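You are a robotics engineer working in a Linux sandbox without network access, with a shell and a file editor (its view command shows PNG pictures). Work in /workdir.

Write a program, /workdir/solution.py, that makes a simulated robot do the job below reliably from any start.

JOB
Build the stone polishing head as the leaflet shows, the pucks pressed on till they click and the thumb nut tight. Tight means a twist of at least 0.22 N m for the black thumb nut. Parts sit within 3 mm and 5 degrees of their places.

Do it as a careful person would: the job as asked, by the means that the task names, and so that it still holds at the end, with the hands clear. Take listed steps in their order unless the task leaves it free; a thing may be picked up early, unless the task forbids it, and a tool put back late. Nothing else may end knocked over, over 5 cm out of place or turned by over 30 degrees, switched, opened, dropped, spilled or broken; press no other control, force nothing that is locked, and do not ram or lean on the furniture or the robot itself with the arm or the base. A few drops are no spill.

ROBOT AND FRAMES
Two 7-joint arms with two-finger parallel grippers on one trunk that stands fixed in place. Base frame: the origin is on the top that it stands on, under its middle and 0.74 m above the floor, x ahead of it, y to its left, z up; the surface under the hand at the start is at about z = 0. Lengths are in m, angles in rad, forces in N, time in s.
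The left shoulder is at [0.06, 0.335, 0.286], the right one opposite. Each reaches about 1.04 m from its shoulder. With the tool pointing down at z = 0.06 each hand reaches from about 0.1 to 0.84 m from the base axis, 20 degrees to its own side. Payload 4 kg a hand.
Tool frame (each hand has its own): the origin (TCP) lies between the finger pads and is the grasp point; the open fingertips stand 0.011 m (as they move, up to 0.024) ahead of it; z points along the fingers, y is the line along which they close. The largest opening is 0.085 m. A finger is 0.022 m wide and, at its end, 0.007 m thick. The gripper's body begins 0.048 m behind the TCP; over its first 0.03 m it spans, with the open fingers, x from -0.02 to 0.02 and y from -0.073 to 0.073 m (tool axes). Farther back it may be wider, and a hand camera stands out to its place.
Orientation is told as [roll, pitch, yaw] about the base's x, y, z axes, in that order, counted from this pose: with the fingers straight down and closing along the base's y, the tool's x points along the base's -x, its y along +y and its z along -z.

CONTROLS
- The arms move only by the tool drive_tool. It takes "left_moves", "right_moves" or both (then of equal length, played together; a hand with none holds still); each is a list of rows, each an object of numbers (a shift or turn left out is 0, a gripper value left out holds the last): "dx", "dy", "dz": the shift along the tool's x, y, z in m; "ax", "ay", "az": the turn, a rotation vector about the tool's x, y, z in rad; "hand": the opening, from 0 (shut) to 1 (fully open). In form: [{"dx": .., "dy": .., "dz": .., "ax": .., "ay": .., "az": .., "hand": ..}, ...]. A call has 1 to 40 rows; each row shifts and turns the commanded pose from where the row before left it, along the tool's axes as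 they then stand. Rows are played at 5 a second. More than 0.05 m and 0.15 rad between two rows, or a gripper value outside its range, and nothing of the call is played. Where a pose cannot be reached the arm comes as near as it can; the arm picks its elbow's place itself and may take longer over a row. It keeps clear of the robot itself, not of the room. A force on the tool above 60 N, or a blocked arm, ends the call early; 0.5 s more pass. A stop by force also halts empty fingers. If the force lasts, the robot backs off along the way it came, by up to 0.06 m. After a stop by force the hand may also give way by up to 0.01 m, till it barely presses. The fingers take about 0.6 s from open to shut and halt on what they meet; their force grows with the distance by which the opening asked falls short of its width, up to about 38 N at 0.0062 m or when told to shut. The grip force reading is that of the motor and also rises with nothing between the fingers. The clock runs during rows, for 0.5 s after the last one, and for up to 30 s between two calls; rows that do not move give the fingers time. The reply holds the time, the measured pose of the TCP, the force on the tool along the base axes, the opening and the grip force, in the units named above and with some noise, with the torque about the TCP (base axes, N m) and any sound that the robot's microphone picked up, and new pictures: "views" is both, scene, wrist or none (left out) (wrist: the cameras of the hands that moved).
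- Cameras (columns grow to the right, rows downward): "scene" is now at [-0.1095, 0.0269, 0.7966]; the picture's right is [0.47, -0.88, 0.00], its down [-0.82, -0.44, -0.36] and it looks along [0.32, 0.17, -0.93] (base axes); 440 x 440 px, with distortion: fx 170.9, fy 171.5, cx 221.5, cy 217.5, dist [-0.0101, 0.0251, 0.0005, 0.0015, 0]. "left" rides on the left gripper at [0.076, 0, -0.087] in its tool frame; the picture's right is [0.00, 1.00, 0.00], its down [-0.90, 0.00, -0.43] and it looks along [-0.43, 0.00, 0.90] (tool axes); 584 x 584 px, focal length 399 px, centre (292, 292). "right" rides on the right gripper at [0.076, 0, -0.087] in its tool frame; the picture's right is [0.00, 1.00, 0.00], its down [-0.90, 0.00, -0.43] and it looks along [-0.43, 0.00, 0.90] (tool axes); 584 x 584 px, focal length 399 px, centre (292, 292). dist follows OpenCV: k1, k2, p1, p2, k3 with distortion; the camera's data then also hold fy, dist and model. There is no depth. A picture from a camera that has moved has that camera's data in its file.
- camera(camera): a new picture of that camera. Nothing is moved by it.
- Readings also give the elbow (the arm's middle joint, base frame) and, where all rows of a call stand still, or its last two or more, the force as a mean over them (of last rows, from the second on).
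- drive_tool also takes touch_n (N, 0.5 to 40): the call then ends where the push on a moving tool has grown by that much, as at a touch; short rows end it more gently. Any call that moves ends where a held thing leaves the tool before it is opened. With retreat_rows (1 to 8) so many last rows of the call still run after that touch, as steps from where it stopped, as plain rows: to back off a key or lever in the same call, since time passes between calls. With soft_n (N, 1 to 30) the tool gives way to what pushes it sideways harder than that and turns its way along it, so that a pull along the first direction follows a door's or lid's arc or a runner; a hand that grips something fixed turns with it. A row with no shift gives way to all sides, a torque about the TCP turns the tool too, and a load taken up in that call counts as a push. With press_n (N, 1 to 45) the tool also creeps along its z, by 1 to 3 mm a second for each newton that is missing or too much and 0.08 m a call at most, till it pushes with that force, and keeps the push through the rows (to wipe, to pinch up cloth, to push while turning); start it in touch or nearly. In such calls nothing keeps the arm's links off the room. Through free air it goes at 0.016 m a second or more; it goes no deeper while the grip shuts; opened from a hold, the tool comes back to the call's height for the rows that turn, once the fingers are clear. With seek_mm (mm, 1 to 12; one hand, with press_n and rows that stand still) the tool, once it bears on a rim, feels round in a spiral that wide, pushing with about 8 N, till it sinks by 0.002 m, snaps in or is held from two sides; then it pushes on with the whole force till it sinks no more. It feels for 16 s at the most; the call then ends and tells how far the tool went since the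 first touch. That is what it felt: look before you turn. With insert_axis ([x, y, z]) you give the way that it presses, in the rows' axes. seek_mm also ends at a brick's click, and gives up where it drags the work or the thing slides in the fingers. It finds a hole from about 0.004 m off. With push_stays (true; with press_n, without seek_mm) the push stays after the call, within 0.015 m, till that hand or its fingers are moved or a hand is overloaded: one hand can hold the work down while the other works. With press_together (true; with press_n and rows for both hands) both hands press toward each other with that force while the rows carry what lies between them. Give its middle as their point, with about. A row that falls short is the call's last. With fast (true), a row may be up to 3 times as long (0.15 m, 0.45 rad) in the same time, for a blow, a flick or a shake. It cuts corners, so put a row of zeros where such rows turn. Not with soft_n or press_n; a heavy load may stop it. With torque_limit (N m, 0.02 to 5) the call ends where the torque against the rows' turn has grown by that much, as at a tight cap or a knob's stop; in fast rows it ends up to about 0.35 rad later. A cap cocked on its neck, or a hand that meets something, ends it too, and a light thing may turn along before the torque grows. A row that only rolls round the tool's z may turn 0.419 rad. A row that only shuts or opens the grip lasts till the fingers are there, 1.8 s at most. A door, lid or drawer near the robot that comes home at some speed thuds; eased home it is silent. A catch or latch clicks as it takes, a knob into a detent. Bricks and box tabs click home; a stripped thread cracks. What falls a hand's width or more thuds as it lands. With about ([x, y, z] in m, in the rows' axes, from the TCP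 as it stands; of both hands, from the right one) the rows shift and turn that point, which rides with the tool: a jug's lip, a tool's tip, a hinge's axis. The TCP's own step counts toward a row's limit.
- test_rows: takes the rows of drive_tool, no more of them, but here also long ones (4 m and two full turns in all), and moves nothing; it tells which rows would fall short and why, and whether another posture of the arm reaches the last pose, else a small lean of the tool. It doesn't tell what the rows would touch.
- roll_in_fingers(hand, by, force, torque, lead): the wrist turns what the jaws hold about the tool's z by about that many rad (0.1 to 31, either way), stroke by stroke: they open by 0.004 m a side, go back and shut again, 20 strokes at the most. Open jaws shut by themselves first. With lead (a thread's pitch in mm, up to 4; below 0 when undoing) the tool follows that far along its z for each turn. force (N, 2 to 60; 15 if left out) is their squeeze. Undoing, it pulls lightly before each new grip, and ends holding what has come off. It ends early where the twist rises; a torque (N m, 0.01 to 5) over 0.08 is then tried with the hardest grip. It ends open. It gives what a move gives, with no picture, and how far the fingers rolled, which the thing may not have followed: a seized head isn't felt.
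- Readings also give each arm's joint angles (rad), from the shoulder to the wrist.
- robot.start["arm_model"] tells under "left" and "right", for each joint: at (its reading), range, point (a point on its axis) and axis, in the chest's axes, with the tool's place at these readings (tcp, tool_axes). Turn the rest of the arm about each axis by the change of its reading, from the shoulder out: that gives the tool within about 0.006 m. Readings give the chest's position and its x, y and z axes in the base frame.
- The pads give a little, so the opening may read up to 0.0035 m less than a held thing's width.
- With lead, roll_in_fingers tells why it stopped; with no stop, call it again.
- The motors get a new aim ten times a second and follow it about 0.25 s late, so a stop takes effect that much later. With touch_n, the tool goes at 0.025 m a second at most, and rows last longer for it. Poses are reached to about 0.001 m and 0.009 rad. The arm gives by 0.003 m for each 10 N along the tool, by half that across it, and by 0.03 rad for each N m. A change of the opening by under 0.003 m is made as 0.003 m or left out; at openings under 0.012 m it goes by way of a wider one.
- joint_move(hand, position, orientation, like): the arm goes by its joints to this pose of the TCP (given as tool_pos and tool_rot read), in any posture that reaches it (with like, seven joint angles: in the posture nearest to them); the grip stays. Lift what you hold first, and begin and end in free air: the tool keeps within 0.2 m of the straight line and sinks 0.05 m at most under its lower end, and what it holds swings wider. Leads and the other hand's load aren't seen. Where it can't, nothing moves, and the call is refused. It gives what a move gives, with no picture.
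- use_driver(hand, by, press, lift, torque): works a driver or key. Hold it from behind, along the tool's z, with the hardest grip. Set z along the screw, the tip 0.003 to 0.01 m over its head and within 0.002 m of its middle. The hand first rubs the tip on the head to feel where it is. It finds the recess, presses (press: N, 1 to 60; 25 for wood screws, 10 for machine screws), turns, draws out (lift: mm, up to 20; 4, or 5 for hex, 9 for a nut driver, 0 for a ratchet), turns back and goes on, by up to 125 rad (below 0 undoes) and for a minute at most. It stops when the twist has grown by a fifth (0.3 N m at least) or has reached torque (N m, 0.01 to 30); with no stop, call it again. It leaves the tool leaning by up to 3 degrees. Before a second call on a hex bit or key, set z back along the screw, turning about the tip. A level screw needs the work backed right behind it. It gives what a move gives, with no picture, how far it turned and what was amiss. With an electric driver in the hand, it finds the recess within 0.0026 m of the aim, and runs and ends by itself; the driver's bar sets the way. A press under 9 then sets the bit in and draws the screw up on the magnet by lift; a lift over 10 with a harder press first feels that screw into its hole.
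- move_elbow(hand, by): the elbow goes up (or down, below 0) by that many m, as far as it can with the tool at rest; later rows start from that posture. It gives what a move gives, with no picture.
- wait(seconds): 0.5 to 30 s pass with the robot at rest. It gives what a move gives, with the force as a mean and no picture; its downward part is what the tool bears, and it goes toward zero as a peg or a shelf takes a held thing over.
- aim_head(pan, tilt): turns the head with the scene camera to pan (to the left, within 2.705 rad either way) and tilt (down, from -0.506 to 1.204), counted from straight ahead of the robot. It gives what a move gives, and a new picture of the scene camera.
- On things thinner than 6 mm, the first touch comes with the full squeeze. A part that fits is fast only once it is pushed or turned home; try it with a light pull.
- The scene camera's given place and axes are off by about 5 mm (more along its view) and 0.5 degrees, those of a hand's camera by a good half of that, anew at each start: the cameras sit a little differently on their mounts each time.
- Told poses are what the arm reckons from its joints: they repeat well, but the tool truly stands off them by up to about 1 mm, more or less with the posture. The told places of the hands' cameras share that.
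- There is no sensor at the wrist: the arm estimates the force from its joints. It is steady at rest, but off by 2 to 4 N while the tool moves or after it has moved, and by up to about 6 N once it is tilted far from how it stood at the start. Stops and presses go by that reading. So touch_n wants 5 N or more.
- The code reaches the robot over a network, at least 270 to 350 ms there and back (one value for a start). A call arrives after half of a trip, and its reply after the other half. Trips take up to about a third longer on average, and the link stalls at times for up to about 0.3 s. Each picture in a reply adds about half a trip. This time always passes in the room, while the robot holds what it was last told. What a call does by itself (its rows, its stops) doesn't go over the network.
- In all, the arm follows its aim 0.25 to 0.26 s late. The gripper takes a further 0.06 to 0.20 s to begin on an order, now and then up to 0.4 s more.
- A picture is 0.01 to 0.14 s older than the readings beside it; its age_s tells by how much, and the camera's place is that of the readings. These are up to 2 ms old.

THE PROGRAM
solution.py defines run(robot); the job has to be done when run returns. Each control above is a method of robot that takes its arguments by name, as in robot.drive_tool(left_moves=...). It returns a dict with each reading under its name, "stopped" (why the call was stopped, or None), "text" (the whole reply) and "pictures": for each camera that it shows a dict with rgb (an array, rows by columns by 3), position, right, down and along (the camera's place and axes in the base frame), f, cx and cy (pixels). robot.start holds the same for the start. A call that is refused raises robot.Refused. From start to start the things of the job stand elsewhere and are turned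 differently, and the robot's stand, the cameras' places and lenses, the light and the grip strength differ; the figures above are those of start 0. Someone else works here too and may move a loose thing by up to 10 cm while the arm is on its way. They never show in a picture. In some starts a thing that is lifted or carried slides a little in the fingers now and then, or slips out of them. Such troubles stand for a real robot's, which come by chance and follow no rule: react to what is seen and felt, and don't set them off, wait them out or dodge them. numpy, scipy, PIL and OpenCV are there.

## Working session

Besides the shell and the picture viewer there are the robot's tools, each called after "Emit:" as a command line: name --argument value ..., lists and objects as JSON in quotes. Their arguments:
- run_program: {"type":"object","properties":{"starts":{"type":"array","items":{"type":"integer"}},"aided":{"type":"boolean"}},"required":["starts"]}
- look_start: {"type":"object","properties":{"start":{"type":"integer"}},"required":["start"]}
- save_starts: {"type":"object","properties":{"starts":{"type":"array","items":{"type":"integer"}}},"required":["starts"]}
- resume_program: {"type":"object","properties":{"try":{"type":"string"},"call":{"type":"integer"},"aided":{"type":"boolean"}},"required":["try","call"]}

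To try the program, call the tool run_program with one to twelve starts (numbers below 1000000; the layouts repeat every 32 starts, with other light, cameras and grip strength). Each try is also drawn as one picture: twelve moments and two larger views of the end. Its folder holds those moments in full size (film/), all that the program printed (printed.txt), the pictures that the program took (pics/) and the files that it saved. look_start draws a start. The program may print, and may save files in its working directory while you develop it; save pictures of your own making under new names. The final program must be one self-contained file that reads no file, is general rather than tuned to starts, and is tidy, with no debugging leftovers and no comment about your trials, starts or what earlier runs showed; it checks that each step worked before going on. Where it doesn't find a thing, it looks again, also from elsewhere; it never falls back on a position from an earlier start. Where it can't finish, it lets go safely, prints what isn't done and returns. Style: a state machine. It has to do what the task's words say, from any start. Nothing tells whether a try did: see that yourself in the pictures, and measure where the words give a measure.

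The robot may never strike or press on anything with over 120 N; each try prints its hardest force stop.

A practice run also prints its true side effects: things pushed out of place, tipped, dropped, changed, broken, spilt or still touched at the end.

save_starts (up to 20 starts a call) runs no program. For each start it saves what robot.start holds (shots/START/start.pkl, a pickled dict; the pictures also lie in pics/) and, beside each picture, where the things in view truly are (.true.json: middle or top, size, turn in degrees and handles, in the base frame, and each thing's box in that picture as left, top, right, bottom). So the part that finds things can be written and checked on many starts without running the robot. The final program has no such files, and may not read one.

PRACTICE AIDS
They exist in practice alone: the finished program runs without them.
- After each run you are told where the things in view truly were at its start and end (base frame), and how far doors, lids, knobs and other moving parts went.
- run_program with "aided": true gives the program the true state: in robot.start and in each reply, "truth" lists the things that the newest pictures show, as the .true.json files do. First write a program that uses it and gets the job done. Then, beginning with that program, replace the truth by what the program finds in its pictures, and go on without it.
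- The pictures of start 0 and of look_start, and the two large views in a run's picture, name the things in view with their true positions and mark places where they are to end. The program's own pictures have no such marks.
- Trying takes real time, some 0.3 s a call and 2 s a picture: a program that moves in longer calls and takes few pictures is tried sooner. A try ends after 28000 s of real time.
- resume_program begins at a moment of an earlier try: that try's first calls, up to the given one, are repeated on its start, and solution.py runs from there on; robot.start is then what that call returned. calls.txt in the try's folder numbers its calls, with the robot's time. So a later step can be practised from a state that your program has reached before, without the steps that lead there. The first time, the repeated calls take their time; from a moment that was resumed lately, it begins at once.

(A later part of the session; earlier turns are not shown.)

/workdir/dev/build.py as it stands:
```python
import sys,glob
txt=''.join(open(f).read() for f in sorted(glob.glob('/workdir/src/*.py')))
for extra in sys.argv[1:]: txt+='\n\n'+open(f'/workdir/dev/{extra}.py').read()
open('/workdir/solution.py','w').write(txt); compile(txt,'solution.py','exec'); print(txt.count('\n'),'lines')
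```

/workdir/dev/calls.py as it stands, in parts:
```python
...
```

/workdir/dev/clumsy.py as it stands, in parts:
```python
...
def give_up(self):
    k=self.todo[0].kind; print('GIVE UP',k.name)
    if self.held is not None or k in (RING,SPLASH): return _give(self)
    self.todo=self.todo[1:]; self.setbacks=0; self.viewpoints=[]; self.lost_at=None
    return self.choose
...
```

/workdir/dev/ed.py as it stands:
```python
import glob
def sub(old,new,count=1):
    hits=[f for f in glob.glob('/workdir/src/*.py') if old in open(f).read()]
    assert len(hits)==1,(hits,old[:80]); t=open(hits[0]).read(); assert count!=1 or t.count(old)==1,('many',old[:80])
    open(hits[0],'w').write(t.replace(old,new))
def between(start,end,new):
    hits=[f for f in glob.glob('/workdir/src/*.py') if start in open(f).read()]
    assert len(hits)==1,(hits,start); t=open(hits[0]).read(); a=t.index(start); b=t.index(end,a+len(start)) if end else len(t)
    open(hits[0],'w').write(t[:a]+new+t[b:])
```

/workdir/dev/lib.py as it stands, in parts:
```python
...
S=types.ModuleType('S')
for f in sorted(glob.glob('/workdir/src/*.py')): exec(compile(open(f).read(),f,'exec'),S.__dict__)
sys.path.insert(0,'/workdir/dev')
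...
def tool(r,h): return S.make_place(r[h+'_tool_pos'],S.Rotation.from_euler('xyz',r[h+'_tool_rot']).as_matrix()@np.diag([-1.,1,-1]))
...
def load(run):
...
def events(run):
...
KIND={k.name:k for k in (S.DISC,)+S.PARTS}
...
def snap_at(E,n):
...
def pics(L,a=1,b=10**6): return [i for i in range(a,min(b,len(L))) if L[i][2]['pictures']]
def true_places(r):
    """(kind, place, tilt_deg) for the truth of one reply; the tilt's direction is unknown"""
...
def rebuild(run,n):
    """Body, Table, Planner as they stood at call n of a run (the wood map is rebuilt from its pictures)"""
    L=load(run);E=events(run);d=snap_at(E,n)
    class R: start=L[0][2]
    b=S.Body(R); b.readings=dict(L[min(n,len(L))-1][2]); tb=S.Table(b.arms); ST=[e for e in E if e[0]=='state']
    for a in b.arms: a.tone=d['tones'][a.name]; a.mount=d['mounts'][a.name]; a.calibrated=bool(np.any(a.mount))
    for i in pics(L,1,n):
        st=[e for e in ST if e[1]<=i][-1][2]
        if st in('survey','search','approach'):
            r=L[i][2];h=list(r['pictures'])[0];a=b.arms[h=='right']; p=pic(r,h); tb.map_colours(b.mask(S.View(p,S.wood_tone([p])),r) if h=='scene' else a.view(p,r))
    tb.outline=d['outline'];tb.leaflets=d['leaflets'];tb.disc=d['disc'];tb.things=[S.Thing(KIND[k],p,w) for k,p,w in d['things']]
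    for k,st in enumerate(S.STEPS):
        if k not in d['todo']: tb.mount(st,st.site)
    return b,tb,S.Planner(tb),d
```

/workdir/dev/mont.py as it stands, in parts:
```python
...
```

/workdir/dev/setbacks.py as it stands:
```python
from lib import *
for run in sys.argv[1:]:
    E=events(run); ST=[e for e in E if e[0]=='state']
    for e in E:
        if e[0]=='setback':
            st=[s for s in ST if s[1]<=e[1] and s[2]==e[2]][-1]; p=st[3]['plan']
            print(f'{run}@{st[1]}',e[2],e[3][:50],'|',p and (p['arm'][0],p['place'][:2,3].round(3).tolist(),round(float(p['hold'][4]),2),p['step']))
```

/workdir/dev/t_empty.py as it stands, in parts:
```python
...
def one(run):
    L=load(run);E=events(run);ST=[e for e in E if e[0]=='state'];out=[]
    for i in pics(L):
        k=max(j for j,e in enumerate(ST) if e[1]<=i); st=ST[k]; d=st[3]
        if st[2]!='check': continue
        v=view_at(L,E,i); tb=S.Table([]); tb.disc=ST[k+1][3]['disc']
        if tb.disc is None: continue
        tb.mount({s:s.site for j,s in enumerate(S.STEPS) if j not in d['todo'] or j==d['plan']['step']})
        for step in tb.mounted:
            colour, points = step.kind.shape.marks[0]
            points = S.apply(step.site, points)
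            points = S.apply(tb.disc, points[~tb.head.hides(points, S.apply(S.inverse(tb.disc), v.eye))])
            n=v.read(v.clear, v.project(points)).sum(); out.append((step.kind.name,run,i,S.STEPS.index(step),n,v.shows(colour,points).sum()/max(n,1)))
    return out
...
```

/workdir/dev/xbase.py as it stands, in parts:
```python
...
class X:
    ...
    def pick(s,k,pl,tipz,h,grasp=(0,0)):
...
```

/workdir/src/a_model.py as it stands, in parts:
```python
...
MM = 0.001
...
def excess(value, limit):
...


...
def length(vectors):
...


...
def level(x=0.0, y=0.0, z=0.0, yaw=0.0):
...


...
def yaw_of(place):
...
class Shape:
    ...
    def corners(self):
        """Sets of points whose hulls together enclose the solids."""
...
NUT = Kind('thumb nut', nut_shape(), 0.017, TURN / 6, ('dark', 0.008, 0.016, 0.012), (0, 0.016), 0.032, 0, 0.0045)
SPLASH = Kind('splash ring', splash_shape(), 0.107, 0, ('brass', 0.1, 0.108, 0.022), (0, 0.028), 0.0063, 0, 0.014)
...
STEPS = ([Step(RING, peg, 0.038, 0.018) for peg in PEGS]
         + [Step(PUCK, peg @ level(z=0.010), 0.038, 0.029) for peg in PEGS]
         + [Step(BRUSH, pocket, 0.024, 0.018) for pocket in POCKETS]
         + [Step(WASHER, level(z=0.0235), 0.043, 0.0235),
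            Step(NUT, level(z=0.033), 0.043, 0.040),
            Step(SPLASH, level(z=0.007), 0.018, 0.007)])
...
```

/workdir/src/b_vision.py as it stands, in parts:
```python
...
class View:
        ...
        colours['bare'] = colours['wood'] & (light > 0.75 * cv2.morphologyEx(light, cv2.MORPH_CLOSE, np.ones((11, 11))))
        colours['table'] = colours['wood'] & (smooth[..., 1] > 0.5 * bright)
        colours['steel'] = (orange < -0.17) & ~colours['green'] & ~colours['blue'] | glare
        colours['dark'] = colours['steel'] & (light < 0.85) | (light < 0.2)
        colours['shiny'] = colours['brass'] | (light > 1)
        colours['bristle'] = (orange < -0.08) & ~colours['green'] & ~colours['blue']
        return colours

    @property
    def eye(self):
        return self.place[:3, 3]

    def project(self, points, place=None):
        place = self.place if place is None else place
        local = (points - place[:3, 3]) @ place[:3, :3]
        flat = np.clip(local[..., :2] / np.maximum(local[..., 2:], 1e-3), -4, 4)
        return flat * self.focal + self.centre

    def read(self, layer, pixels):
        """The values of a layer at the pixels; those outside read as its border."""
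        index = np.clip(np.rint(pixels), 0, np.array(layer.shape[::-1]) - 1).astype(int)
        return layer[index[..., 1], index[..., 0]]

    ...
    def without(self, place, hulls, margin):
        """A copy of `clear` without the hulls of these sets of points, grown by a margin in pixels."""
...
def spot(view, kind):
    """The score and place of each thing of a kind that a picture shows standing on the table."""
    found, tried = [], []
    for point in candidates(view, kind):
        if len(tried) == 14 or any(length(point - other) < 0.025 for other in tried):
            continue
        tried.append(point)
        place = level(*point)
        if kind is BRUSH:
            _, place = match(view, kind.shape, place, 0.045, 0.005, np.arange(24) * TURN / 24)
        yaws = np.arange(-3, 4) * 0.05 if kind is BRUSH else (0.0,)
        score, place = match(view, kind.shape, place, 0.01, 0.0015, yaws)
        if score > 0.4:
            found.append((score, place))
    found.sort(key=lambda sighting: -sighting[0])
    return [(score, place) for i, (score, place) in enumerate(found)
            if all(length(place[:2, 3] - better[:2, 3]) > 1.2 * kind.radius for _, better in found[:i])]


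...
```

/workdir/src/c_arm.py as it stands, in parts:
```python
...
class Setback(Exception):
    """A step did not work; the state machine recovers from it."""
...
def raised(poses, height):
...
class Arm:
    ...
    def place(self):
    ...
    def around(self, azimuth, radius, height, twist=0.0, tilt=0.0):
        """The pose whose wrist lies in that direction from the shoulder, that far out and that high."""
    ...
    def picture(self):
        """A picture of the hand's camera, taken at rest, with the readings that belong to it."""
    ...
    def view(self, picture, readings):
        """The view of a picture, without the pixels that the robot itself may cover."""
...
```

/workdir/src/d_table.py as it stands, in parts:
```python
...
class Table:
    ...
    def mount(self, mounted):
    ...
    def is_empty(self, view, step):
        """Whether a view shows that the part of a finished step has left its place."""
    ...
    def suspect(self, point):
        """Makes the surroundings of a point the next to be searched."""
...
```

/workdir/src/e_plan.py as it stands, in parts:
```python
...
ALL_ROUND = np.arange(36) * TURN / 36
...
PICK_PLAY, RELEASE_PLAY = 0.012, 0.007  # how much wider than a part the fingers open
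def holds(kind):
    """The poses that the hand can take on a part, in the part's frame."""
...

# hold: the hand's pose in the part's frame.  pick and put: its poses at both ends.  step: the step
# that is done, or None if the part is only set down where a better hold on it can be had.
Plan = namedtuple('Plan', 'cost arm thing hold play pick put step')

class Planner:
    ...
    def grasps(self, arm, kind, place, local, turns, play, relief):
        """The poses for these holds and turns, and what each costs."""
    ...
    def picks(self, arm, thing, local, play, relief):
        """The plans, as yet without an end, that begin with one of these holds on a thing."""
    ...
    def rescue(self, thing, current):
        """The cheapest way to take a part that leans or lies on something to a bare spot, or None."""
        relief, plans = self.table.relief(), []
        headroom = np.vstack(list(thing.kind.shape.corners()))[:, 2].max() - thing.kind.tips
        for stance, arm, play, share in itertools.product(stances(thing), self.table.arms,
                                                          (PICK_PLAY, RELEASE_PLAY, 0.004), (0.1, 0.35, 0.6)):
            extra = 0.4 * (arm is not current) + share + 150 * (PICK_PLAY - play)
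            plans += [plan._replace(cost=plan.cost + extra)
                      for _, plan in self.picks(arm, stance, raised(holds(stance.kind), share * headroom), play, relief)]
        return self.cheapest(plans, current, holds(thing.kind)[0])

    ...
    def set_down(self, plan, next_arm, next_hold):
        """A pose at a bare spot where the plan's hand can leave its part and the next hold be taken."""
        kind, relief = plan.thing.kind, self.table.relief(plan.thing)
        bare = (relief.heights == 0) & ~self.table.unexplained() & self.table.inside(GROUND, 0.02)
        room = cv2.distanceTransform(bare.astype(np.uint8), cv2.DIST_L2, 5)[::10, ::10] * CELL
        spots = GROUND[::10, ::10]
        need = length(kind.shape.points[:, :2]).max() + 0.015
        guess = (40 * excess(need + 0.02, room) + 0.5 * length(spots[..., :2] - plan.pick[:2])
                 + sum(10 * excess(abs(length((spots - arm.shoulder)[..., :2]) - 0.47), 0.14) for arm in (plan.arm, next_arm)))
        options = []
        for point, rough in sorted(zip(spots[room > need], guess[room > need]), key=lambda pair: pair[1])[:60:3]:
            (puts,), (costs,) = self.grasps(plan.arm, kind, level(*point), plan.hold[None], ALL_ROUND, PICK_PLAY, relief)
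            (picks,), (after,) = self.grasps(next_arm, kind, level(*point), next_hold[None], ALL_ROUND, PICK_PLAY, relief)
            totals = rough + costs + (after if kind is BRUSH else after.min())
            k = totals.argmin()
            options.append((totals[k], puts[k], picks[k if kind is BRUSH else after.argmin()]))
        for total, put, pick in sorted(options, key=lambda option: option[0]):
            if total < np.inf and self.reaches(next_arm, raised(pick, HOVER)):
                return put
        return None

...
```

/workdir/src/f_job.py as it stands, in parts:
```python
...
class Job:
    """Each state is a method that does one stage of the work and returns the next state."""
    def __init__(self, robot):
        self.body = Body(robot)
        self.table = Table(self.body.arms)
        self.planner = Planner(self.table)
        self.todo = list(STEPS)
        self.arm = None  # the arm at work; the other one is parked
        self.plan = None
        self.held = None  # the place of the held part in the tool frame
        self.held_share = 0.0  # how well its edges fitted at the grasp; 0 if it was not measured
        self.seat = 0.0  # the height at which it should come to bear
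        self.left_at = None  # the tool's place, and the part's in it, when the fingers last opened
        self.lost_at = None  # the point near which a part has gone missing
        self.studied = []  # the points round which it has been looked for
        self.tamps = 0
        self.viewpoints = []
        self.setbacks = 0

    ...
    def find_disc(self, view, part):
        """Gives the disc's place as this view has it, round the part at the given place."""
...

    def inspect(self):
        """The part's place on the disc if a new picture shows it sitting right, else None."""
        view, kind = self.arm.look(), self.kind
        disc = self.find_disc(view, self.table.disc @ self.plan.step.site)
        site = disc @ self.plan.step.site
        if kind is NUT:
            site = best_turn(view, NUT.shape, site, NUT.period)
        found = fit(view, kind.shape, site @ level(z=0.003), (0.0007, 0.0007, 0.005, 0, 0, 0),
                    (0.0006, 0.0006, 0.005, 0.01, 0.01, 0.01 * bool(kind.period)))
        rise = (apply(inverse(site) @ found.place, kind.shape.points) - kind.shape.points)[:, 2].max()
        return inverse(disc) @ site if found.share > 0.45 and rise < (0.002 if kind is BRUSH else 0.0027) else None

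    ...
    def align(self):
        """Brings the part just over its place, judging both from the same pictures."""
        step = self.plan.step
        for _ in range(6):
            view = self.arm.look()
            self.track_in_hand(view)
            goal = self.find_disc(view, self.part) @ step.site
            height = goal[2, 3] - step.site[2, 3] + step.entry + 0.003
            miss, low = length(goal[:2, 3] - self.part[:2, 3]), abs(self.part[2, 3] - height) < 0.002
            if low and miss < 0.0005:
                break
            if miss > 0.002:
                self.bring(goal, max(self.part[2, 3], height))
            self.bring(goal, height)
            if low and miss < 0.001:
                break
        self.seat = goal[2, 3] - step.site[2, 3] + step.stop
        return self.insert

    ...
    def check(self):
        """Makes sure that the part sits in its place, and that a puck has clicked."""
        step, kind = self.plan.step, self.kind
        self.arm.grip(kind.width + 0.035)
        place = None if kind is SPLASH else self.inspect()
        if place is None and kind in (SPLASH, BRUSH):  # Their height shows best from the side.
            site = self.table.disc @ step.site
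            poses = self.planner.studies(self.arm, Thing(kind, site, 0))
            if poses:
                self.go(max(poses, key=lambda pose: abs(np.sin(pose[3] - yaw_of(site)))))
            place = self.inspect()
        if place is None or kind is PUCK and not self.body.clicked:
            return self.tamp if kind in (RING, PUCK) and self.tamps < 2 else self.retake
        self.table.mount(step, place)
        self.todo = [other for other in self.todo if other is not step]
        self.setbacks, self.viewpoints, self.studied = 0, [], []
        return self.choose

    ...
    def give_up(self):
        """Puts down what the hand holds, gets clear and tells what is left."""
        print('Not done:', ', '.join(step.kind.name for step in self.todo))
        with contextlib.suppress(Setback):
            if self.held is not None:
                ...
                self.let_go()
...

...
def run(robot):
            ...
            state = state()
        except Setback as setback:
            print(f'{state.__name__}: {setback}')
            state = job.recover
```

```bash
cd /workdir/dev; python3 - <<'EOF'
from ed import *
sub("        self.todo = list(STEPS)\n","")
sub("""    @property
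    def kind(self):
""","""    @property
    def todo(self):
        return [step for step in STEPS if step not in self.table.mounted]

    @property
    def kind(self):
""")
sub("""        self.table.mount(step, place)
        self.todo = [other for other in self.todo if other is not step]
""","""        self.table.mount({**self.table.mounted, step: place})
""")
sub("""    def inspect(self):
""",'''    def review(self, view):
        """Takes up again a finished step whose part this view shows to have left its place."""
        view.clear = view.without(self.part, self.kind.shape.corners(), 4)
        for step in self.table.mounted:
            if self.table.is_empty(view, step):
                self.table.mount({other: place for other, place in self.table.mounted.items() if other is not step})
                self.lost_at = (self.table.disc @ step.site)[:3, 3]
                self.table.suspect(self.lost_at)
                raise Setback(f'a {step.kind.name} has left its place')

    def inspect(self):
''')
sub("""            goal = self.find_disc(view, self.part) @ step.site
""","""            goal = self.find_disc(view, self.part) @ step.site
            if self.kind not in (NUT, SPLASH):  # By then the washer hides too much.
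                self.review(view)
""")
t=open('lib.py').read()
t=t.replace("""    for k,st in enumerate(S.STEPS):
        if k not in d['todo']: tb.mount(st,st.site)
""","    tb.mount({st:st.site for k,st in enumerate(S.STEPS) if k not in d['todo']})\n"); open('lib.py','w').write(t)
t=open('clumsy.py').read()
t=t.replace("self.todo=self.todo[1:];","self.table.mount({**self.table.mounted,self.todo[0]:self.todo[0].site}); self.studied=[]; Job.review=lambda s,v:None;"); open('clumsy.py','w').write(t)
t=open('t_empty.py').read()
t=t.replace("if st[2]!='check': continue","if st[2]!='align' or d['plan']['kind'] in ('thumb nut','splash ring'): continue").replace(" or j==d['plan']['step']","")
t=t.replace("        for step in tb.mounted:","        v.clear=v.without(tool(L[i][2],d['arm'])@d['held'],KIND[d['plan']['kind']].shape.corners(),4)\n        for step in tb.mounted:")
open('t_empty.py','w').write(t)
EOF
python3 t_empty.py 16 17 18 20 21 22
```

```text
cushion ring 298 of 2006 [0.87 0.91 0.93 1.  ]
     []
puck 639 of 1247 [0.   0.   0.84 0.93]
     [('17:29', 346, 4, 32, 0.0), ('17:29', 348, 4, 28, 0.0), ('17:29', 426, 4, 32, 0.0), ('17:29', 429, 4, 22, 0.0), ('17:29', 455, 4, 32, 0.0), ('17:29', 457, 4, 25, 0.0), ('17:29', 488, 4, 18, 0.0), ('17:29', 490, 4, 11, 0.0)]
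brush block 264 of 494 [0. 0. 0. 1.]
     [('17:20', 572, 6, 16, 0.0), ('17:20', 574, 6, 13, 0.0), ('17:20', 607, 6, 16, 0.0), ('17:20', 609, 6, 13, 0.0), ('17:29', 426, 6, 16, 0.0), ('17:29', 426, 8, 10, 0.0), ('17:29', 429, 6, 12, 0.0), ('17:29', 455, 8, 10, 0.0), ('17:29', 488, 6, 16, 0.0), ('17:29', 488, 8, 11, 0.0), ('17:29', 490, 6, 13, 0.0), ('17:29', 490, 8, 10, 0.0), ('22:50', 300, 7, 12, 0.0), ('22:50', 302, 7, 12, 0.0), ('22:68', 282, 8, 12, 0.0), ('22:68', 284, 8, 10, 0.0), ('22:68', 342, 8, 12, 0.0), ('22:68', 344, 8, 11, 0.0)]
```

```bash
cd /workdir/dev; python3 setbacks.py 22:70 22:85 22:54 22:68 | cut -c1-200; python3 - <<'EOF'
from lib import *
for run in ('22:70','22:85','22:68'):
    L=load(run);E=events(run)
    for e in E:
        if e[0]=='setback' and 'otherwise' in e[3]:
            d=snap_at(E,e[1]-1); P=d['plan']['place']; T=[p for k,p,t in true_places(L[e[1]-1][2]) if k is S.BRUSH]
            p=min(T,key=lambda p:S.length(p[:2,3]-P[:2,3])); nxt=[x for x in E if x[0]=='state' and x[1]>=e[1]][0][3]
            print(run,e[1],'plan',P[:2,3].round(3),np.degrees(S.yaw_of(P)).round(),'true',p[:2,3].round(3),np.degrees(S.yaw_of(p)).round(),[(q[:2,3].round(3).tolist(),round(np.degrees(S.yaw_of(q))),round(w,2)) for n,q,w in nxt['things'] if n=='brush block' and S.length(q[:2,3]-P[:2,3])<0.08])
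EOF
python3 calls.py 22:54 38 62 | cut -c1-200
```

```text
22:70@272 approach the brush block lies otherwise than it seemed | ('l', [0.112, 0.215], 0.51, 8)
22:70@281 approach the brush block lies otherwise than it seemed | ('l', [0.114, 0.215], 0.51, None)
22:85@332 approach the brush block lies otherwise than it seemed | ('r', [0.074, 0.187], 0.2, None)
22:54@88 grasp the cushion ring is not between the fingers | ('r', [0.482, 0.258], -0.1, 2)
22:54@286 approach stopped in row 3 (right hand): the held thing left | ('r', [0.243, 0.283], 0.0, 7)
22:68@260 approach the brush block lies otherwise than it seemed | ('l', [0.479, -0.048], 0.0, 6)
22:68@294 approach the brush block lies otherwise than it seemed | ('l', [0.495, -0.045], 0.1, 6)
22:70 279 plan [0.112 0.215] 65.0 true [0.114 0.214] 65.0 [([0.114, 0.215], -115, np.float64(2.54))]
22:70 285 plan [0.114 0.215] -115.0 true [0.114 0.214] 65.0 [([0.113, 0.215], 66, np.float64(5.5))]
22:85 337 plan [0.074 0.187] 138.0 true [0.06  0.184] 62.0 [([0.059, 0.183], 62, np.float64(4.6))]
22:68 267 plan [ 0.479 -0.048] 117.0 true [ 0.478 -0.046] 119.0 [([0.495, -0.045], -150, np.float64(1.48))]
22:68 300 plan [ 0.495 -0.045] -150.0 true [ 0.478 -0.046] 119.0 [([0.479, -0.046], 120, np.float64(4.14))]
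38 approach drive r 1  g56.0 t136 [486.9, 21.9, 148.4, -0.79, -0.0] F [-0.4, -0.6, 0.2] Tz 0.09 w56.0   
39 approach drive r 10   t139 [349.7, 133.5, 119.3, 0.27, 0.01] F [-1.2, 0.2, -0.5] Tz 0.03 w56.3   
40 approach drive r 9   t142 [207.3, 192.6, 92.1, 1.23, -0.0] F [1.3, 1.6, 0.1] Tz 0.02 w56.0   
41 approach move_ r 0 {'by': 0.2}  t144 [207.6, 192.6, 92.6, 1.23, -0.0] F [-0.3, 1.1, -1.7] Tz -0.02 w56.0  ['right hand out of reach, approached as far as the arm can: row 1'] 
42 approach drive r 2   t145 [206.7, 192.9, 73.2, 1.22, -0.0] F [-1.7, 1.6, -0.3] Tz 0.13 w56.0   
43 approach drive r 1 {'views': 'wrist'}  t146 [206.9, 193.0, 73.4, 1.22, -0.0] F [-0.4, -1.3, -0.2] Tz 0.13 w56.3   [(' ring', [0.216, 0.194, 0.005], 157.0, 0)]
44 grasp drive r 2   t148 [215.0, 194.4, 64.1, 1.22, -0.0] F [0.7, -0.1, -0.2] Tz 0.06 w56.3   
45 grasp drive r 11 {'touch_n': 8.0}  t152 [215.3, 194.1, 26.4, 1.22, -0.0] F [1.1, 1.3, -0.4] Tz 0.1 w56.0   
46 grasp drive r 2   t153 [216.0, 194.1, 25.2, 1.23, -0.0] F [-1.0, 0.4, 0.4] Tz 0.16 w56.3   
47 grasp drive r 1  g46.0 t154 [216.0, 194.1, 25.3, 1.23, -0.0] F [-1.1, 0.4, 0.4] Tz 0.15 w46.1   
48 grasp drive r 1  g41.0 t155 [216.2, 194.1, 25.5, 1.23, -0.0] F [-1.1, 0.6, 1.0] Tz 0.15 w42.9   
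49 grasp drive r 1 {'views': 'wrist'}  t156 [216.2, 194.1, 25.5, 1.23, -0.0] F [-1.2, 0.6, 1.2] Tz 0.16 w42.9   [(' ring', [0.215, 0.194, 0.005], 157.0, 0)]
50 carry drive r 3   t158 [215.9, 194.4, 44.9, 1.23, -0.0] F [0.4, 1.0, -0.9] Tz 0.05 w42.9   
51 carry drive r 3   t160 [216.1, 193.8, 92.1, 1.23, 0.0] F [-0.1, -0.9, -1.6] Tz 0.09 w42.9   
52 carry drive r 11   t163 [535.7, 65.8, 92.5, 0.54, -0.0] F [0.6, 1.6, -2.8] Tz -0.01 w42.9   
53 align drive r 1 {'views': 'wrist'}  t164 [535.3, 66.3, 92.9, 0.54, -0.0] F [0.5, 1.3, -2.5] Tz -0.03 w42.9   [(' ring', [0.534, 0.066, 0.073], 118.0, 0)]
54 align drive r 4 {'touch_n': 10}  t167 [537.0, 65.4, 66.1, 0.54, 0.0] F [0.5, 0.9, -0.9] Tz 0.22 w42.9   
55 align drive r 1 {'views': 'wrist'}  t168 [536.8, 65.2, 65.9, 0.54, 0.0] F [0.4, 0.8, -0.9] Tz 0.23 w42.9   [(' ring', [0.535, 0.066, 0.046], 118.0, 0)]
56 insert drive r 15 {'touch_n': 8.0}  t172 [537.1, 65.1, 43.2, 0.54, 0.0] F [-0.6, 1.4, 0.5] Tz 0.17 w44.2 stopped in row 15 (right hand): the force on the tool changed by as much as was asked; the c
57 release drive r 1  g51.0 t174 [537.2, 65.2, 43.1, 0.54, 0.0] F [-0.2, 1.7, 0.0] Tz 0.18 w51.5   
58 release drive r 5   t175 [537.4, 65.2, 92.8, 0.54, 0.0] F [-1.2, -0.3, 0.1] Tz 0.05 w51.5   
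59 check drive r 1  g79.0 t177 [537.4, 65.2, 92.8, 0.54, 0.0] F [-1.1, -0.2, 0.0] Tz 0.05 w79.7   
60 check drive r 1 {'views': 'wrist'}  t178 [537.4, 65.2, 92.8, 0.54, 0.0] F [-1.1, -0.3, 0.0] Tz 0.06 w79.7   [(' ring', [0.536, 0.066, 0.023], 117.0, 0)]
61 approach drive r 1  g56.0 t181 [537.4, 65.2, 92.8, 0.54, 0.0] F [-1.1, -0.3, -0.1] Tz 0.06 w56.3   
62 approach drive r 9   t184 [271.9, 83.1, 93.3, 0.25, -0.0] F [-0.2, 0.0, -0.2] Tz 0.08 w56.3   
```

```bash
cd /workdir/dev; awk 'length>120 {print FILENAME": "FNR": "$0}' ../src/*.py; python3 -m pyflakes --version; python3 - <<'EOF'
import re,glob
txt=''.join(open(f).read() for f in sorted(glob.glob('/workdir/src/*.py')))
names=set(re.findall(r'^\s*(?:def|class) (\w+)',txt,re.M))|set(n for l in re.findall(r'^([A-Z_, ]+) =',txt,re.M) for n in l.replace(' ','').split(','))|set(re.findall(r'self\.(\w+) =',txt))
print([n for n in sorted(names) if len(re.findall(r'\b'+n+r'\b',txt))<2])
EOF
```

```text
../src/a_model.py: 162:         ticks = [np.arange(low - 3.2 * MM, high + 4 * MM, MM) for low, high in zip(self.points.min(0), self.points.max(0))]
../src/e_plan.py: 110:                       for _, plan in self.picks(arm, stance, raised(holds(stance.kind), share * headroom), play, relief)]
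../src/e_plan.py: 136:                  + sum(10 * excess(abs(length((spots - arm.shoulder)[..., :2]) - 0.47), 0.14) for arm in (plan.arm, next_arm)))
../src/e_plan.py: 139:             (puts,), (costs,) = self.grasps(plan.arm, kind, level(*point), plan.hold[None], ALL_ROUND, PICK_PLAY, relief)
../src/e_plan.py: 140:             (picks,), (after,) = self.grasps(next_arm, kind, level(*point), next_hold[None], ALL_ROUND, PICK_PLAY, relief)
../src/e_plan.py: 221:         poses = np.array([arm.around(arm.side * azimuth, 0.27, 0.74, tilt=-1.1) for azimuth in np.linspace(0.9, -0.5, 8)])
['run']
python3.13: No module named pyflakes
```

```bash
cd /workdir/dev; python3 - <<'EOF'
from ed import *
sub("""        ticks = [np.arange(low - 3.2 * MM, high + 4 * MM, MM) for low, high in zip(self.points.min(0), self.points.max(0))]
""","""        bounds = zip(self.points.min(axis=0), self.points.max(axis=0))
        ticks = [np.arange(low - 3.2 * MM, high + 4 * MM, MM) for low, high in bounds]
""")
sub("""            plans += [plan._replace(cost=plan.cost + extra)
                      for _, plan in self.picks(arm, stance, raised(holds(stance.kind), share * headroom), play, relief)]
""","""            picks = self.picks(arm, stance, raised(holds(stance.kind), share * headroom), play, relief)
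            plans += [plan._replace(cost=plan.cost + extra) for _, plan in picks]
""")
sub("""        guess = (40 * excess(need + 0.02, room) + 0.5 * length(spots[..., :2] - plan.pick[:2])
                 + sum(10 * excess(abs(length((spots - arm.shoulder)[..., :2]) - 0.47), 0.14) for arm in (plan.arm, next_arm)))
""","""        guess = 40 * excess(need + 0.02, room) + 0.5 * length(spots[..., :2] - plan.pick[:2])
        for arm in (plan.arm, next_arm):
            guess += 10 * excess(abs(length((spots - arm.shoulder)[..., :2]) - 0.47), 0.14)
""")
sub("""            (puts,), (costs,) = self.grasps(plan.arm, kind, level(*point), plan.hold[None], ALL_ROUND, PICK_PLAY, relief)
            (picks,), (after,) = self.grasps(next_arm, kind, level(*point), next_hold[None], ALL_ROUND, PICK_PLAY, relief)
""","""            place = level(*point)
            (puts,), (costs,) = self.grasps(plan.arm, kind, place, plan.hold[None], ALL_ROUND, PICK_PLAY, relief)
            (picks,), (after,) = self.grasps(next_arm, kind, place, next_hold[None], ALL_ROUND, PICK_PLAY, relief)
""")
sub("""        poses = np.array([arm.around(arm.side * azimuth, 0.27, 0.74, tilt=-1.1) for azimuth in np.linspace(0.9, -0.5, 8)])
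""","""        azimuths = arm.side * np.linspace(0.9, -0.5, 8)
        poses = np.array([arm.around(azimuth, 0.27, 0.74, tilt=-1.1) for azimuth in azimuths])
""")
sub("""# hold: the hand's pose in the part's frame.  pick and put: its poses at both ends.  step: the step
# that is done, or None if the part is only set down where a better hold on it can be had.
""","""# hold: the hand's pose in the part's frame.  play: how much wider than the part the fingers open
# to take it.  pick and put: the hand's poses at both ends.  step: the step that is done, or None
# if the part is only set down where a better hold on it can be had.
""")
sub("""        print('Not done:', ', '.join(step.kind.name for step in self.todo))
""","""        print('Not done:', ', '.join(step.kind.name for step in self.todo) or 'taking the hand clear')
""")
sub("""        except Setback as setback:
            print(f'{state.__name__}: {setback}')""","""        except (Setback, ValueError) as setback:  # The numerics raise the latter on a useless picture.
            print(f'{state.__name__}: {setback}')""")
EOF
python3 build.py harness sideview
```

```text
2025 lines
```

Emit:
run_program --starts '[68,50,54,57,59,61,62,63]' --aided true

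```text
start 68: the program ran to its end; ended at 1059 s after 457 calls; force stops 0; side effects: none; picture: runs/023_start68/film.png
truly, at the start (base frame, m): drive disc middle [0.335, 0.374, 0.022], turned 98.0 degrees; red cushion ring middle [0.153, -0.036, 0.005], turned -126.0 degrees; red cushion ring middle [0.045, 0.149, 0.005], turned -92.0 degrees; red cushion ring middle [0.118, 0.117, 0.005], turned 126.0 degrees; blue brush block middle [0.358, 0.197, 0.017], turned 127.0 degrees; blue brush block middle [0.226, 0.114, 0.017], turned -74.0 degrees; blue brush block middle [0.485, -0.058, 0.017], turned 119.0 degrees; brass clamp washer middle [0.253, -0.036, 0.005], turned 143.0 degrees; yellow splash ring middle [0.332, 0.625, 0.014], turned 93.0 degrees; green polishing puck middle [0.156, 0.3, 0.011], turned -24.0 degrees; green polishing puck middle [0.433, 0.095, 0.011], turned -108.0 degrees; green polishing puck middle [0.334, 0.102, 0.011], turned -167.0 degrees; black thumb nut middle [0.4, -0.003, 0.008], turned -66.0 degrees; polishing head leaflet middle [0.622, 0.222, 0.133], turned -78.0 degrees; blue lens middle [0.364, -0.325, 0.013], turned -90.0 degrees; white reflector middle [0.292, -0.325, 0.015], turned -90.0 degrees
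truly, at the end (base frame, m): drive disc middle [0.334, 0.374, 0.022], turned 98.0 degrees; red cushion ring middle [0.377, 0.319, 0.023], turned -7.0 degrees; red cushion ring middle [0.265, 0.365, 0.023], turned -175.0 degrees; blue brush block middle [0.314, 0.323, 0.035], turned -113.0 degrees; blue brush block middle [0.388, 0.381, 0.035], turned 8.0 degrees; blue brush block middle [0.301, 0.416, 0.035], turned 127.0 degrees; brass clamp washer middle [0.335, 0.374, 0.028], turned -149.0 degrees; yellow splash ring middle [0.335, 0.375, 0.021], turned 71.0 degrees; green polishing puck middle [0.361, 0.439, 0.039], turned 143.0 degrees; green polishing puck middle [0.265, 0.365, 0.039], turned -68.0 degrees; green polishing puck middle [0.377, 0.318, 0.039], turned -159.0 degrees; black thumb nut middle [0.334, 0.374, 0.041], turned -10.0 degrees
grasp: the fingers met something on the way to the puck
The polishing head is built.
calls 458 pics 91 cpu 89

start 50: the program ran to its end; ended at 1076 s after 463 calls; force stops 0; side effects: none; picture: runs/023_start50/film.png
truly, at the start (base frame, m): drive disc middle [0.332, 0.121, 0.022], turned 159.0 degrees; red cushion ring middle [0.414, -0.085, 0.005], turned 87.0 degrees; red cushion ring middle [0.222, -0.182, 0.005], turned -24.0 degrees; red cushion ring middle [0.071, -0.224, 0.005], turned -115.0 degrees; blue brush block middle [0.453, -0.165, 0.017], turned -142.0 degrees; blue brush block middle [0.332, -0.181, 0.017], turned -171.0 degrees; blue brush block middle [0.434, -0.277, 0.017], turned 6.0 degrees; brass clamp washer middle [0.279, -0.097, 0.005], turned 153.0 degrees; yellow splash ring middle [0.286, 0.439, 0.014], turned -125.0 degrees; green polishing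 puck middle [0.1, -0.033, 0.011], turned -165.0 degrees; green polishing puck middle [0.252, -0.256, 0.011], turned 170.0 degrees; green polishing puck middle [0.297, -0.334, 0.011], turned -91.0 degrees; black thumb nut middle [0.082, -0.14, 0.008], turned -32.0 degrees; polishing head leaflet middle [0.628, 0.066, 0.133], turned -84.0 degrees; blue lens middle [0.364, -0.525, 0.013], turned -90.0 degrees; white reflector middle [0.292, -0.525, 0.015], turned -90.0 degrees
truly, at the end (base frame, m): drive disc middle [0.333, 0.121, 0.022], turned 159.0 degrees; red cushion ring middle [0.289, 0.174, 0.023], turned -135.0 degrees; blue brush block middle [0.367, 0.078, 0.035], turned -50.0 degrees; blue brush block middle [0.279, 0.112, 0.035], turned -171.0 degrees; blue brush block middle [0.352, 0.172, 0.035], turned 69.0 degrees; brass clamp washer middle [0.332, 0.121, 0.028], turned 162.0 degrees; yellow splash ring middle [0.333, 0.121, 0.021], turned 123.0 degrees; green polishing puck middle [0.308, 0.055, 0.039], turned 174.0 degrees; green polishing puck middle [0.402, 0.132, 0.039], turned -151.0 degrees; green polishing puck middle [0.289, 0.175, 0.039], turned 28.0 degrees; black thumb nut middle [0.333, 0.121, 0.041], turned -7.0 degrees
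carry: stopped in row 3 (left hand): the held thing left the tool; the commanded pose is now the measured one
grasp: the cushion ring is not between the fingers
approach: the cushion ring is not where it was
The polishing head is built.
calls 464 pics 93 cpu 93

start 54: the program ran to its end; ended at 1028 s after 443 calls; force stops 0; side effects: none; picture: runs/023_start54/film.png
truly, at the start (base frame, m): drive disc middle [0.476, 0.03, 0.022], turned -179.0 degrees; red cushion ring middle [0.096, -0.002, 0.005], turned -26.0 degrees; red cushion ring middle [0.216, 0.194, 0.005], turned 157.0 degrees; red cushion ring middle [0.482, 0.258, 0.005], turned -116.0 degrees; blue brush block middle [0.176, -0.076, 0.017], turned -20.0 degrees; blue brush block middle [0.253, 0.278, 0.017], turned 126.0 degrees; blue brush block middle [0.118, 0.091, 0.017], turned 177.0 degrees; brass clamp washer middle [0.223, 0.077, 0.005], turned 90.0 degrees; yellow splash ring middle [0.723, 0.133, 0.014], turned 90.0 degrees; green polishing puck middle [0.314, 0.102, 0.011], turned 117.0 degrees; green polishing puck middle [0.279, -0.019, 0.011], turned 54.0 degrees; green polishing puck middle [0.236, -0.206, 0.011], turned -98.0 degrees; black thumb nut middle [0.089, -0.099, 0.008], turned 12.0 degrees; polishing head leaflet middle [0.591, -0.252, 0.133], turned 171.0 degrees
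truly, at the end (base frame, m): drive disc middle [0.476, 0.03, 0.022], turned -179.0 degrees; red cushion ring middle [0.416, 0.064, 0.023], turned -104.0 degrees; blue brush block middle [0.524, 0.003, 0.035], turned -29.0 degrees; blue brush block middle [0.476, 0.085, 0.035], turned 91.0 degrees; blue brush block middle [0.43, 0.002, 0.035], turned -150.0 degrees; brass clamp washer middle [0.476, 0.03, 0.028], turned 81.0 degrees; yellow splash ring middle [0.476, 0.03, 0.021], turned 91.0 degrees; green polishing puck middle [0.536, 0.066, 0.039], turned 96.0 degrees; green polishing puck middle [0.415, 0.064, 0.039], turned 57.0 degrees; green polishing puck middle [0.477, -0.04, 0.039], turned -65.0 degrees; black thumb nut middle [0.476, 0.03, 0.041], turned 51.0 degrees
The polishing head is built.
calls 444 pics 90 cpu 93

start 57: the program ran to its end; ended at 1018 s after 445 calls; force stops 0; side effects: none; picture: runs/023_start57/film.png
truly, at the start (base frame, m): drive disc middle [0.302, 0.434, 0.022], turned -93.0 degrees; red cushion ring middle [0.416, 0.162, 0.005], turned -127.0 degrees; red cushion ring middle [0.227, 0.186, 0.005], turned 56.0 degrees; red cushion ring middle [0.154, 0.126, 0.005], turned 78.0 degrees; blue brush block middle [0.464, 0.254, 0.017], turned -43.0 degrees; blue brush block middle [0.546, 0.096, 0.017], turned -105.0 degrees; blue brush block middle [0.429, 0.021, 0.017], turned -17.0 degrees; brass clamp washer middle [0.104, -0.034, 0.005], turned 164.0 degrees; yellow splash ring middle [0.359, 0.736, 0.014], turned -126.0 degrees; green polishing puck middle [0.32, 0.178, 0.011], turned 140.0 degrees; green polishing puck middle [0.25, -0.006, 0.011], turned 38.0 degrees; green polishing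 puck middle [0.326, 0.089, 0.011], turned 173.0 degrees; black thumb nut middle [0.188, 0.258, 0.008], turned -78.0 degrees; polishing head leaflet middle [0.641, 0.412, 0.133], turned -90.0 degrees; blue lens middle [0.364, -0.225, 0.013], turned -90.0 degrees; white reflector middle [0.292, -0.225, 0.015], turned -90.0 degrees
truly, at the end (base frame, m): drive disc middle [0.302, 0.435, 0.022], turned -93.0 degrees; red cushion ring middle [0.264, 0.376, 0.023], turned 93.0 degrees; blue brush block middle [0.327, 0.386, 0.035], turned -63.0 degrees; blue brush block middle [0.248, 0.438, 0.035], turned 177.0 degrees; blue brush block middle [0.331, 0.481, 0.035], turned 57.0 degrees; brass clamp washer middle [0.301, 0.435, 0.028], turned -128.0 degrees; yellow splash ring middle [0.302, 0.435, 0.021], turned -107.0 degrees; green polishing puck middle [0.264, 0.376, 0.039], turned -173.0 degrees; green polishing puck middle [0.372, 0.431, 0.039], turned 116.0 degrees; green polishing puck middle [0.27, 0.497, 0.039], turned -110.0 degrees; black thumb nut middle [0.302, 0.435, 0.041], turned -8.0 degrees
The polishing head is built.
calls 446 pics 89 cpu 97

start 59: the program ran to its end; ended at 961 s after 425 calls; force stops 0; side effects: none; picture: runs/023_start59/film.png
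truly, at the start (base frame, m): drive disc middle [0.183, 0.15, 0.022], turned -95.0 degrees; red cushion ring middle [0.259, -0.051, 0.005], turned 135.0 degrees; red cushion ring middle [0.471, -0.095, 0.005], turned -5.0 degrees; red cushion ring middle [0.366, -0.085, 0.005], turned -15.0 degrees; blue brush block middle [0.464, -0.216, 0.017], turned -28.0 degrees; blue brush block middle [0.453, -0.309, 0.017], turned 43.0 degrees; blue brush block middle [0.488, -0.022, 0.017], turned -4.0 degrees; brass clamp washer middle [0.245, -0.178, 0.005], turned 137.0 degrees; yellow splash ring middle [0.398, 0.413, 0.014], turned 78.0 degrees; green polishing puck middle [0.372, 0.035, 0.011], turned -144.0 degrees; green polishing puck middle [0.091, -0.059, 0.011], turned -29.0 degrees; green polishing puck middle [0.213, -0.293, 0.011], turned 109.0 degrees; black thumb nut middle [0.347, -0.194, 0.008], turned 70.0 degrees; polishing head leaflet middle [0.658, 0.09, 0.133], turned -85.0 degrees
truly, at the end (base frame, m): drive disc middle [0.183, 0.15, 0.022], turned -95.0 degrees; red cushion ring middle [0.154, 0.214, 0.023], turned -30.0 degrees; blue brush block middle [0.207, 0.1, 0.035], turned -65.0 degrees; blue brush block middle [0.215, 0.194, 0.035], turned 55.0 degrees; blue brush block middle [0.13, 0.154, 0.035], turned 175.0 degrees; brass clamp washer middle [0.183, 0.149, 0.028], turned 152.0 degrees; yellow splash ring middle [0.183, 0.149, 0.021], turned 72.0 degrees; green polishing puck middle [0.253, 0.144, 0.039], turned -129.0 degrees; green polishing puck middle [0.143, 0.093, 0.039], turned 46.0 degrees; green polishing puck middle [0.154, 0.213, 0.039], turned 104.0 degrees; black thumb nut middle [0.183, 0.15, 0.041], turned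 99.0 degrees
The polishing head is built.
calls 426 pics 90 cpu 94

start 61: the program ran to its end; ended at 1042 s after 462 calls; force stops 0; side effects: none; picture: runs/023_start61/film.png
truly, at the start (base frame, m): drive disc middle [0.347, 0.117, 0.022], turned -16.0 degrees; red cushion ring middle [0.318, -0.17, 0.005], turned 19.0 degrees; red cushion ring middle [0.452, -0.122, 0.005], turned 7.0 degrees; red cushion ring middle [0.102, 0.167, 0.005], turned -134.0 degrees; blue brush block middle [0.581, -0.179, 0.017], turned -113.0 degrees; blue brush block middle [0.356, -0.293, 0.017], turned 176.0 degrees; blue brush block middle [0.185, -0.205, 0.017], turned 152.0 degrees; brass clamp washer middle [0.448, -0.376, 0.005], turned -81.0 degrees; yellow splash ring middle [0.268, 0.41, 0.014], turned 16.0 degrees; green polishing puck middle [0.148, -0.056, 0.011], turned 7.0 degrees; green polishing puck middle [0.24, -0.1, 0.011], turned -112.0 degrees; green polishing puck middle [0.054, -0.125, 0.011], turned 180.0 degrees; black thumb nut middle [0.324, -0.068, 0.008], turned 18.0 degrees; polishing head leaflet middle [0.618, 0.196, 0.133], turned -85.0 degrees
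truly, at the end (base frame, m): drive disc middle [0.347, 0.117, 0.022], turned -16.0 degrees; red cushion ring middle [0.278, 0.1, 0.023], turned 2.0 degrees; red cushion ring middle [0.366, 0.185, 0.023], turned -111.0 degrees; blue brush block middle [0.399, 0.129, 0.035], turned 14.0 degrees; blue brush block middle [0.331, 0.065, 0.035], turned -106.0 degrees; blue brush block middle [0.308, 0.156, 0.035], turned 134.0 degrees; brass clamp washer middle [0.347, 0.117, 0.028], turned -28.0 degrees; yellow splash ring middle [0.346, 0.117, 0.021], turned 80.0 degrees; green polishing puck middle [0.395, 0.066, 0.039], turned -10.0 degrees; green polishing puck middle [0.279, 0.1, 0.039], turned -98.0 degrees; green polishing puck middle [0.366, 0.184, 0.039], turned -166.0 degrees; black thumb nut middle [0.347, 0.117, 0.041], turned 26.0 degrees
The polishing head is built.
calls 463 pics 89 cpu 83

start 62: the program ran to its end; ended at 1053 s after 466 calls; force stops 0; side effects: none; picture: runs/023_start62/film.png
truly, at the start (base frame, m): drive disc middle [0.242, 0.266, 0.022], turned -86.0 degrees; red cushion ring middle [0.354, -0.029, 0.005], turned -153.0 degrees; red cushion ring middle [0.272, -0.127, 0.005], turned -7.0 degrees; red cushion ring middle [0.077, -0.079, 0.005], turned -160.0 degrees; blue brush block middle [0.144, 0.021, 0.017], turned 23.0 degrees; blue brush block middle [0.271, -0.007, 0.017], turned -121.0 degrees; blue brush block middle [0.175, -0.152, 0.017], turned -21.0 degrees; brass clamp washer middle [0.253, 0.084, 0.005], turned -112.0 degrees; yellow splash ring middle [0.168, 0.543, 0.014], turned 97.0 degrees; green polishing puck middle [0.415, 0.216, 0.011], turned 134.0 degrees; green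 polishing puck middle [0.4, -0.226, 0.011], turned 86.0 degrees; green polishing puck middle [0.499, -0.069, 0.011], turned -150.0 degrees; black thumb nut middle [0.342, 0.102, 0.008], turned 125.0 degrees; polishing head leaflet middle [0.568, 0.262, 0.133], turned -91.0 degrees
truly, at the end (base frame, m): drive disc middle [0.242, 0.266, 0.022], turned -86.0 degrees; red cushion ring middle [0.311, 0.27, 0.023], turned -12.0 degrees; red cushion ring middle [0.203, 0.324, 0.023], turned -167.0 degrees; blue brush block middle [0.265, 0.314, 0.035], turned 64.0 degrees; blue brush block middle [0.272, 0.22, 0.035], turned -56.0 degrees; blue brush block middle [0.187, 0.262, 0.035], turned -176.0 degrees; brass clamp washer middle [0.242, 0.266, 0.028], turned -119.0 degrees; yellow splash ring middle [0.242, 0.265, 0.021], turned 70.0 degrees; green polishing puck middle [0.311, 0.271, 0.039], turned 138.0 degrees; green polishing puck middle [0.202, 0.324, 0.039], turned 70.0 degrees; green polishing puck middle [0.211, 0.203, 0.039], turned -107.0 degrees; black thumb nut middle [0.242, 0.266, 0.041], turned 164.0 degrees
The polishing head is built.
calls 467 pics 89 cpu 94

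start 63: the program ran to its end; ended at 1012 s after 451 calls; force stops 0; side effects: none; picture: runs/023_start63/film.png
truly, at the start (base frame, m): drive disc middle [0.271, 0.134, 0.022], turned -83.0 degrees; red cushion ring middle [0.347, -0.042, 0.005], turned 80.0 degrees; red cushion ring middle [0.212, -0.088, 0.005], turned 95.0 degrees; red cushion ring middle [0.192, -0.334, 0.005], turned 40.0 degrees; blue brush block middle [0.49, -0.375, 0.017], turned 76.0 degrees; blue brush block middle [0.149, -0.253, 0.017], turned 36.0 degrees; blue brush block middle [0.474, -0.033, 0.017], turned -39.0 degrees; brass clamp washer middle [0.45, -0.248, 0.005], turned 107.0 degrees; yellow splash ring middle [0.266, 0.437, 0.014], turned -148.0 degrees; green polishing puck middle [0.315, -0.194, 0.011], turned 168.0 degrees; green polishing puck middle [0.094, 0.076, 0.011], turned 167.0 degrees; green polishing puck middle [0.064, -0.129, 0.011], turned -43.0 degrees; black thumb nut middle [0.207, -0.173, 0.008], turned 169.0 degrees; polishing head leaflet middle [0.636, 0.165, 0.133], turned -90.0 degrees; blue lens middle [0.364, -0.525, 0.013], turned -90.0 degrees; white reflector middle [0.292, -0.525, 0.015], turned -90.0 degrees
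truly, at the end (base frame, m): drive disc middle [0.272, 0.134, 0.022], turned -83.0 degrees; red cushion ring middle [0.244, 0.07, 0.023], turned 126.0 degrees; red cushion ring middle [0.23, 0.19, 0.023], turned 72.0 degrees; blue brush block middle [0.217, 0.128, 0.035], turned -173.0 degrees; blue brush block middle [0.304, 0.09, 0.035], turned -53.0 degrees; blue brush block middle [0.294, 0.183, 0.035], turned 67.0 degrees; brass clamp washer middle [0.272, 0.134, 0.028], turned 113.0 degrees; yellow splash ring middle [0.272, 0.134, 0.021], turned 98.0 degrees; green polishing puck middle [0.342, 0.142, 0.039], turned -165.0 degrees; green polishing puck middle [0.23, 0.19, 0.039], turned 152.0 degrees; green polishing puck middle [0.244, 0.07, 0.039], turned -66.0 degrees; black thumb nut middle [0.272, 0.134, 0.041], turned 147.0 degrees
grasp: the cushion ring is not between the fingers
approach: the cushion ring is not where it was
The polishing head is built.
calls 452 pics 89 cpu 84
```

```bash
cd /workdir/dev; python3 verify.py 23; python3 t_brush.py 23 | cut -c1-170; python3 setbacks.py 23:68 23:50 23:63 | cut -c1-200; python3 - <<'EOF'
from lib import *
for run in ('23:68','23:50','23:63','22:54','21:34'):
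    L=load(run);E=events(run)
    for e in E:
        if e[0]=='setback' and e[2]=='grasp':
            d=snap_at(E,e[1]-1); P=d['plan']['place']; kind=KIND[d['plan']['kind']]; a=pics(L,1,e[1])[-1]; b=pics(L,e[1])[0]
            out=[]
            for i in (a,b):
                p,t=min([(p,t) for k,p,t in true_places(L[i][2]) if k is kind],key=lambda q:S.length(q[0][:2,3]-P[:2,3])); out.append((i,((p-P)[:3,3]*1e3).round().tolist(),t))
            print(run,e[1],e[3],out)
EOF
```

```text
23:50 12 seen, worst 1.4 mm 1 deg clicks 3 twists [0.4, 0.5] screw calls 64 maxF 26 []
23:54 12 seen, worst 1.2 mm 1 deg clicks 3 twists [0.01, 0.44, 0.48] screw calls 70 maxF 21 []
23:57 12 seen, worst 1.3 mm 0 deg clicks 3 twists [0.34, 0.27, 0.56, 0.58] screw calls 82 maxF 23 []
23:59 12 seen, worst 1.5 mm 0 deg clicks 3 twists [0.19, 0.59, 0.74] screw calls 70 maxF 26 []
23:61 12 seen, worst 1.5 mm 0 deg clicks 3 twists [-0.01, 0.11, 0.33, 0.5, 0.45] screw calls 100 maxF 22 []
23:62 12 seen, worst 1.3 mm 0 deg clicks 3 twists [0.39, 0.34] screw calls 82 maxF 27 []
23:63 12 seen, worst 1.4 mm 0 deg clicks 3 twists [0.32, 0.49, 0.6] screw calls 70 maxF 21 []
23:68 12 seen, worst 1.4 mm 1 deg clicks 3 twists [0.16, 0.42, 0.43] screw calls 70 maxF 21 []
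splash ring 8 share [0.64 0.66 0.7 ] rise [-1.  -1.  -0.6 -0.4 -0.3] disc share 0.51
cushion ring 24 share [0.75 0.75 0.8 ] rise [-0.7 -0.6 -0.   0.6  0.7] disc share 0.72
puck 24 share [0.62 0.65 0.7 ] rise [-1.7 -1.5 -0.9 -0.5 -0.3] disc share 0.71
brush block 48 share [0.48 0.53 0.73] rise [-1.3 -0.7  0.6  1.9  3.6] disc share 0.61
washer 8 share [0.79 0.79 0.81] rise [-0.6 -0.6 -0.1  0.2  0.3] disc share 0.7
thumb nut 8 share [0.72 0.74 0.81] rise [0.2 0.2 0.6 0.8 0.8] disc share 0.67
23:68@134 grasp the fingers met something on the way to the puck | ('r', [0.433, 0.094], -0.1, 4)
23:50@107 carry stopped in row 3 (left hand): the held thing left  | ('l', [0.071, -0.225], 0.37, None)
23:50@117 grasp the cushion ring is not between the fingers | ('l', [0.072, -0.224], 0.37, None)
23:50@129 approach the cushion ring is not where it was | ('r', [0.072, -0.224], 0.51, None)
23:63@42 grasp the cushion ring is not between the fingers | ('r', [0.347, -0.041], 0.0, 1)
23:63@50 approach the cushion ring is not where it was | ('r', [0.347, -0.041], 0.0, 1)
23:68 136 the fingers met something on the way to the puck [(133, [0.0, 1.0, 0.0], 0), (141, [61.0, -16.0, 0.0], 0)]
23:50 123 the cushion ring is not between the fingers [(116, [0.0, 0.0, 0.0], 0), (134, [72.0, 10.0, 0.0], 0)]
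23:63 48 the cushion ring is not between the fingers [(41, [-0.0, -1.0, 0.0], 0), (53, [41.0, -42.0, 0.0], 0)]
22:54 94 the cushion ring is not between the fingers [(87, [-0.0, 0.0, 0.0], 0), (99, [-0.0, 0.0, 0.0], 0)]
21:34 237 the brush block is not between the fingers [(231, [0.0, -0.0, 0.0], 0), (246, [39.0, -43.0, 0.0], 0)]
```

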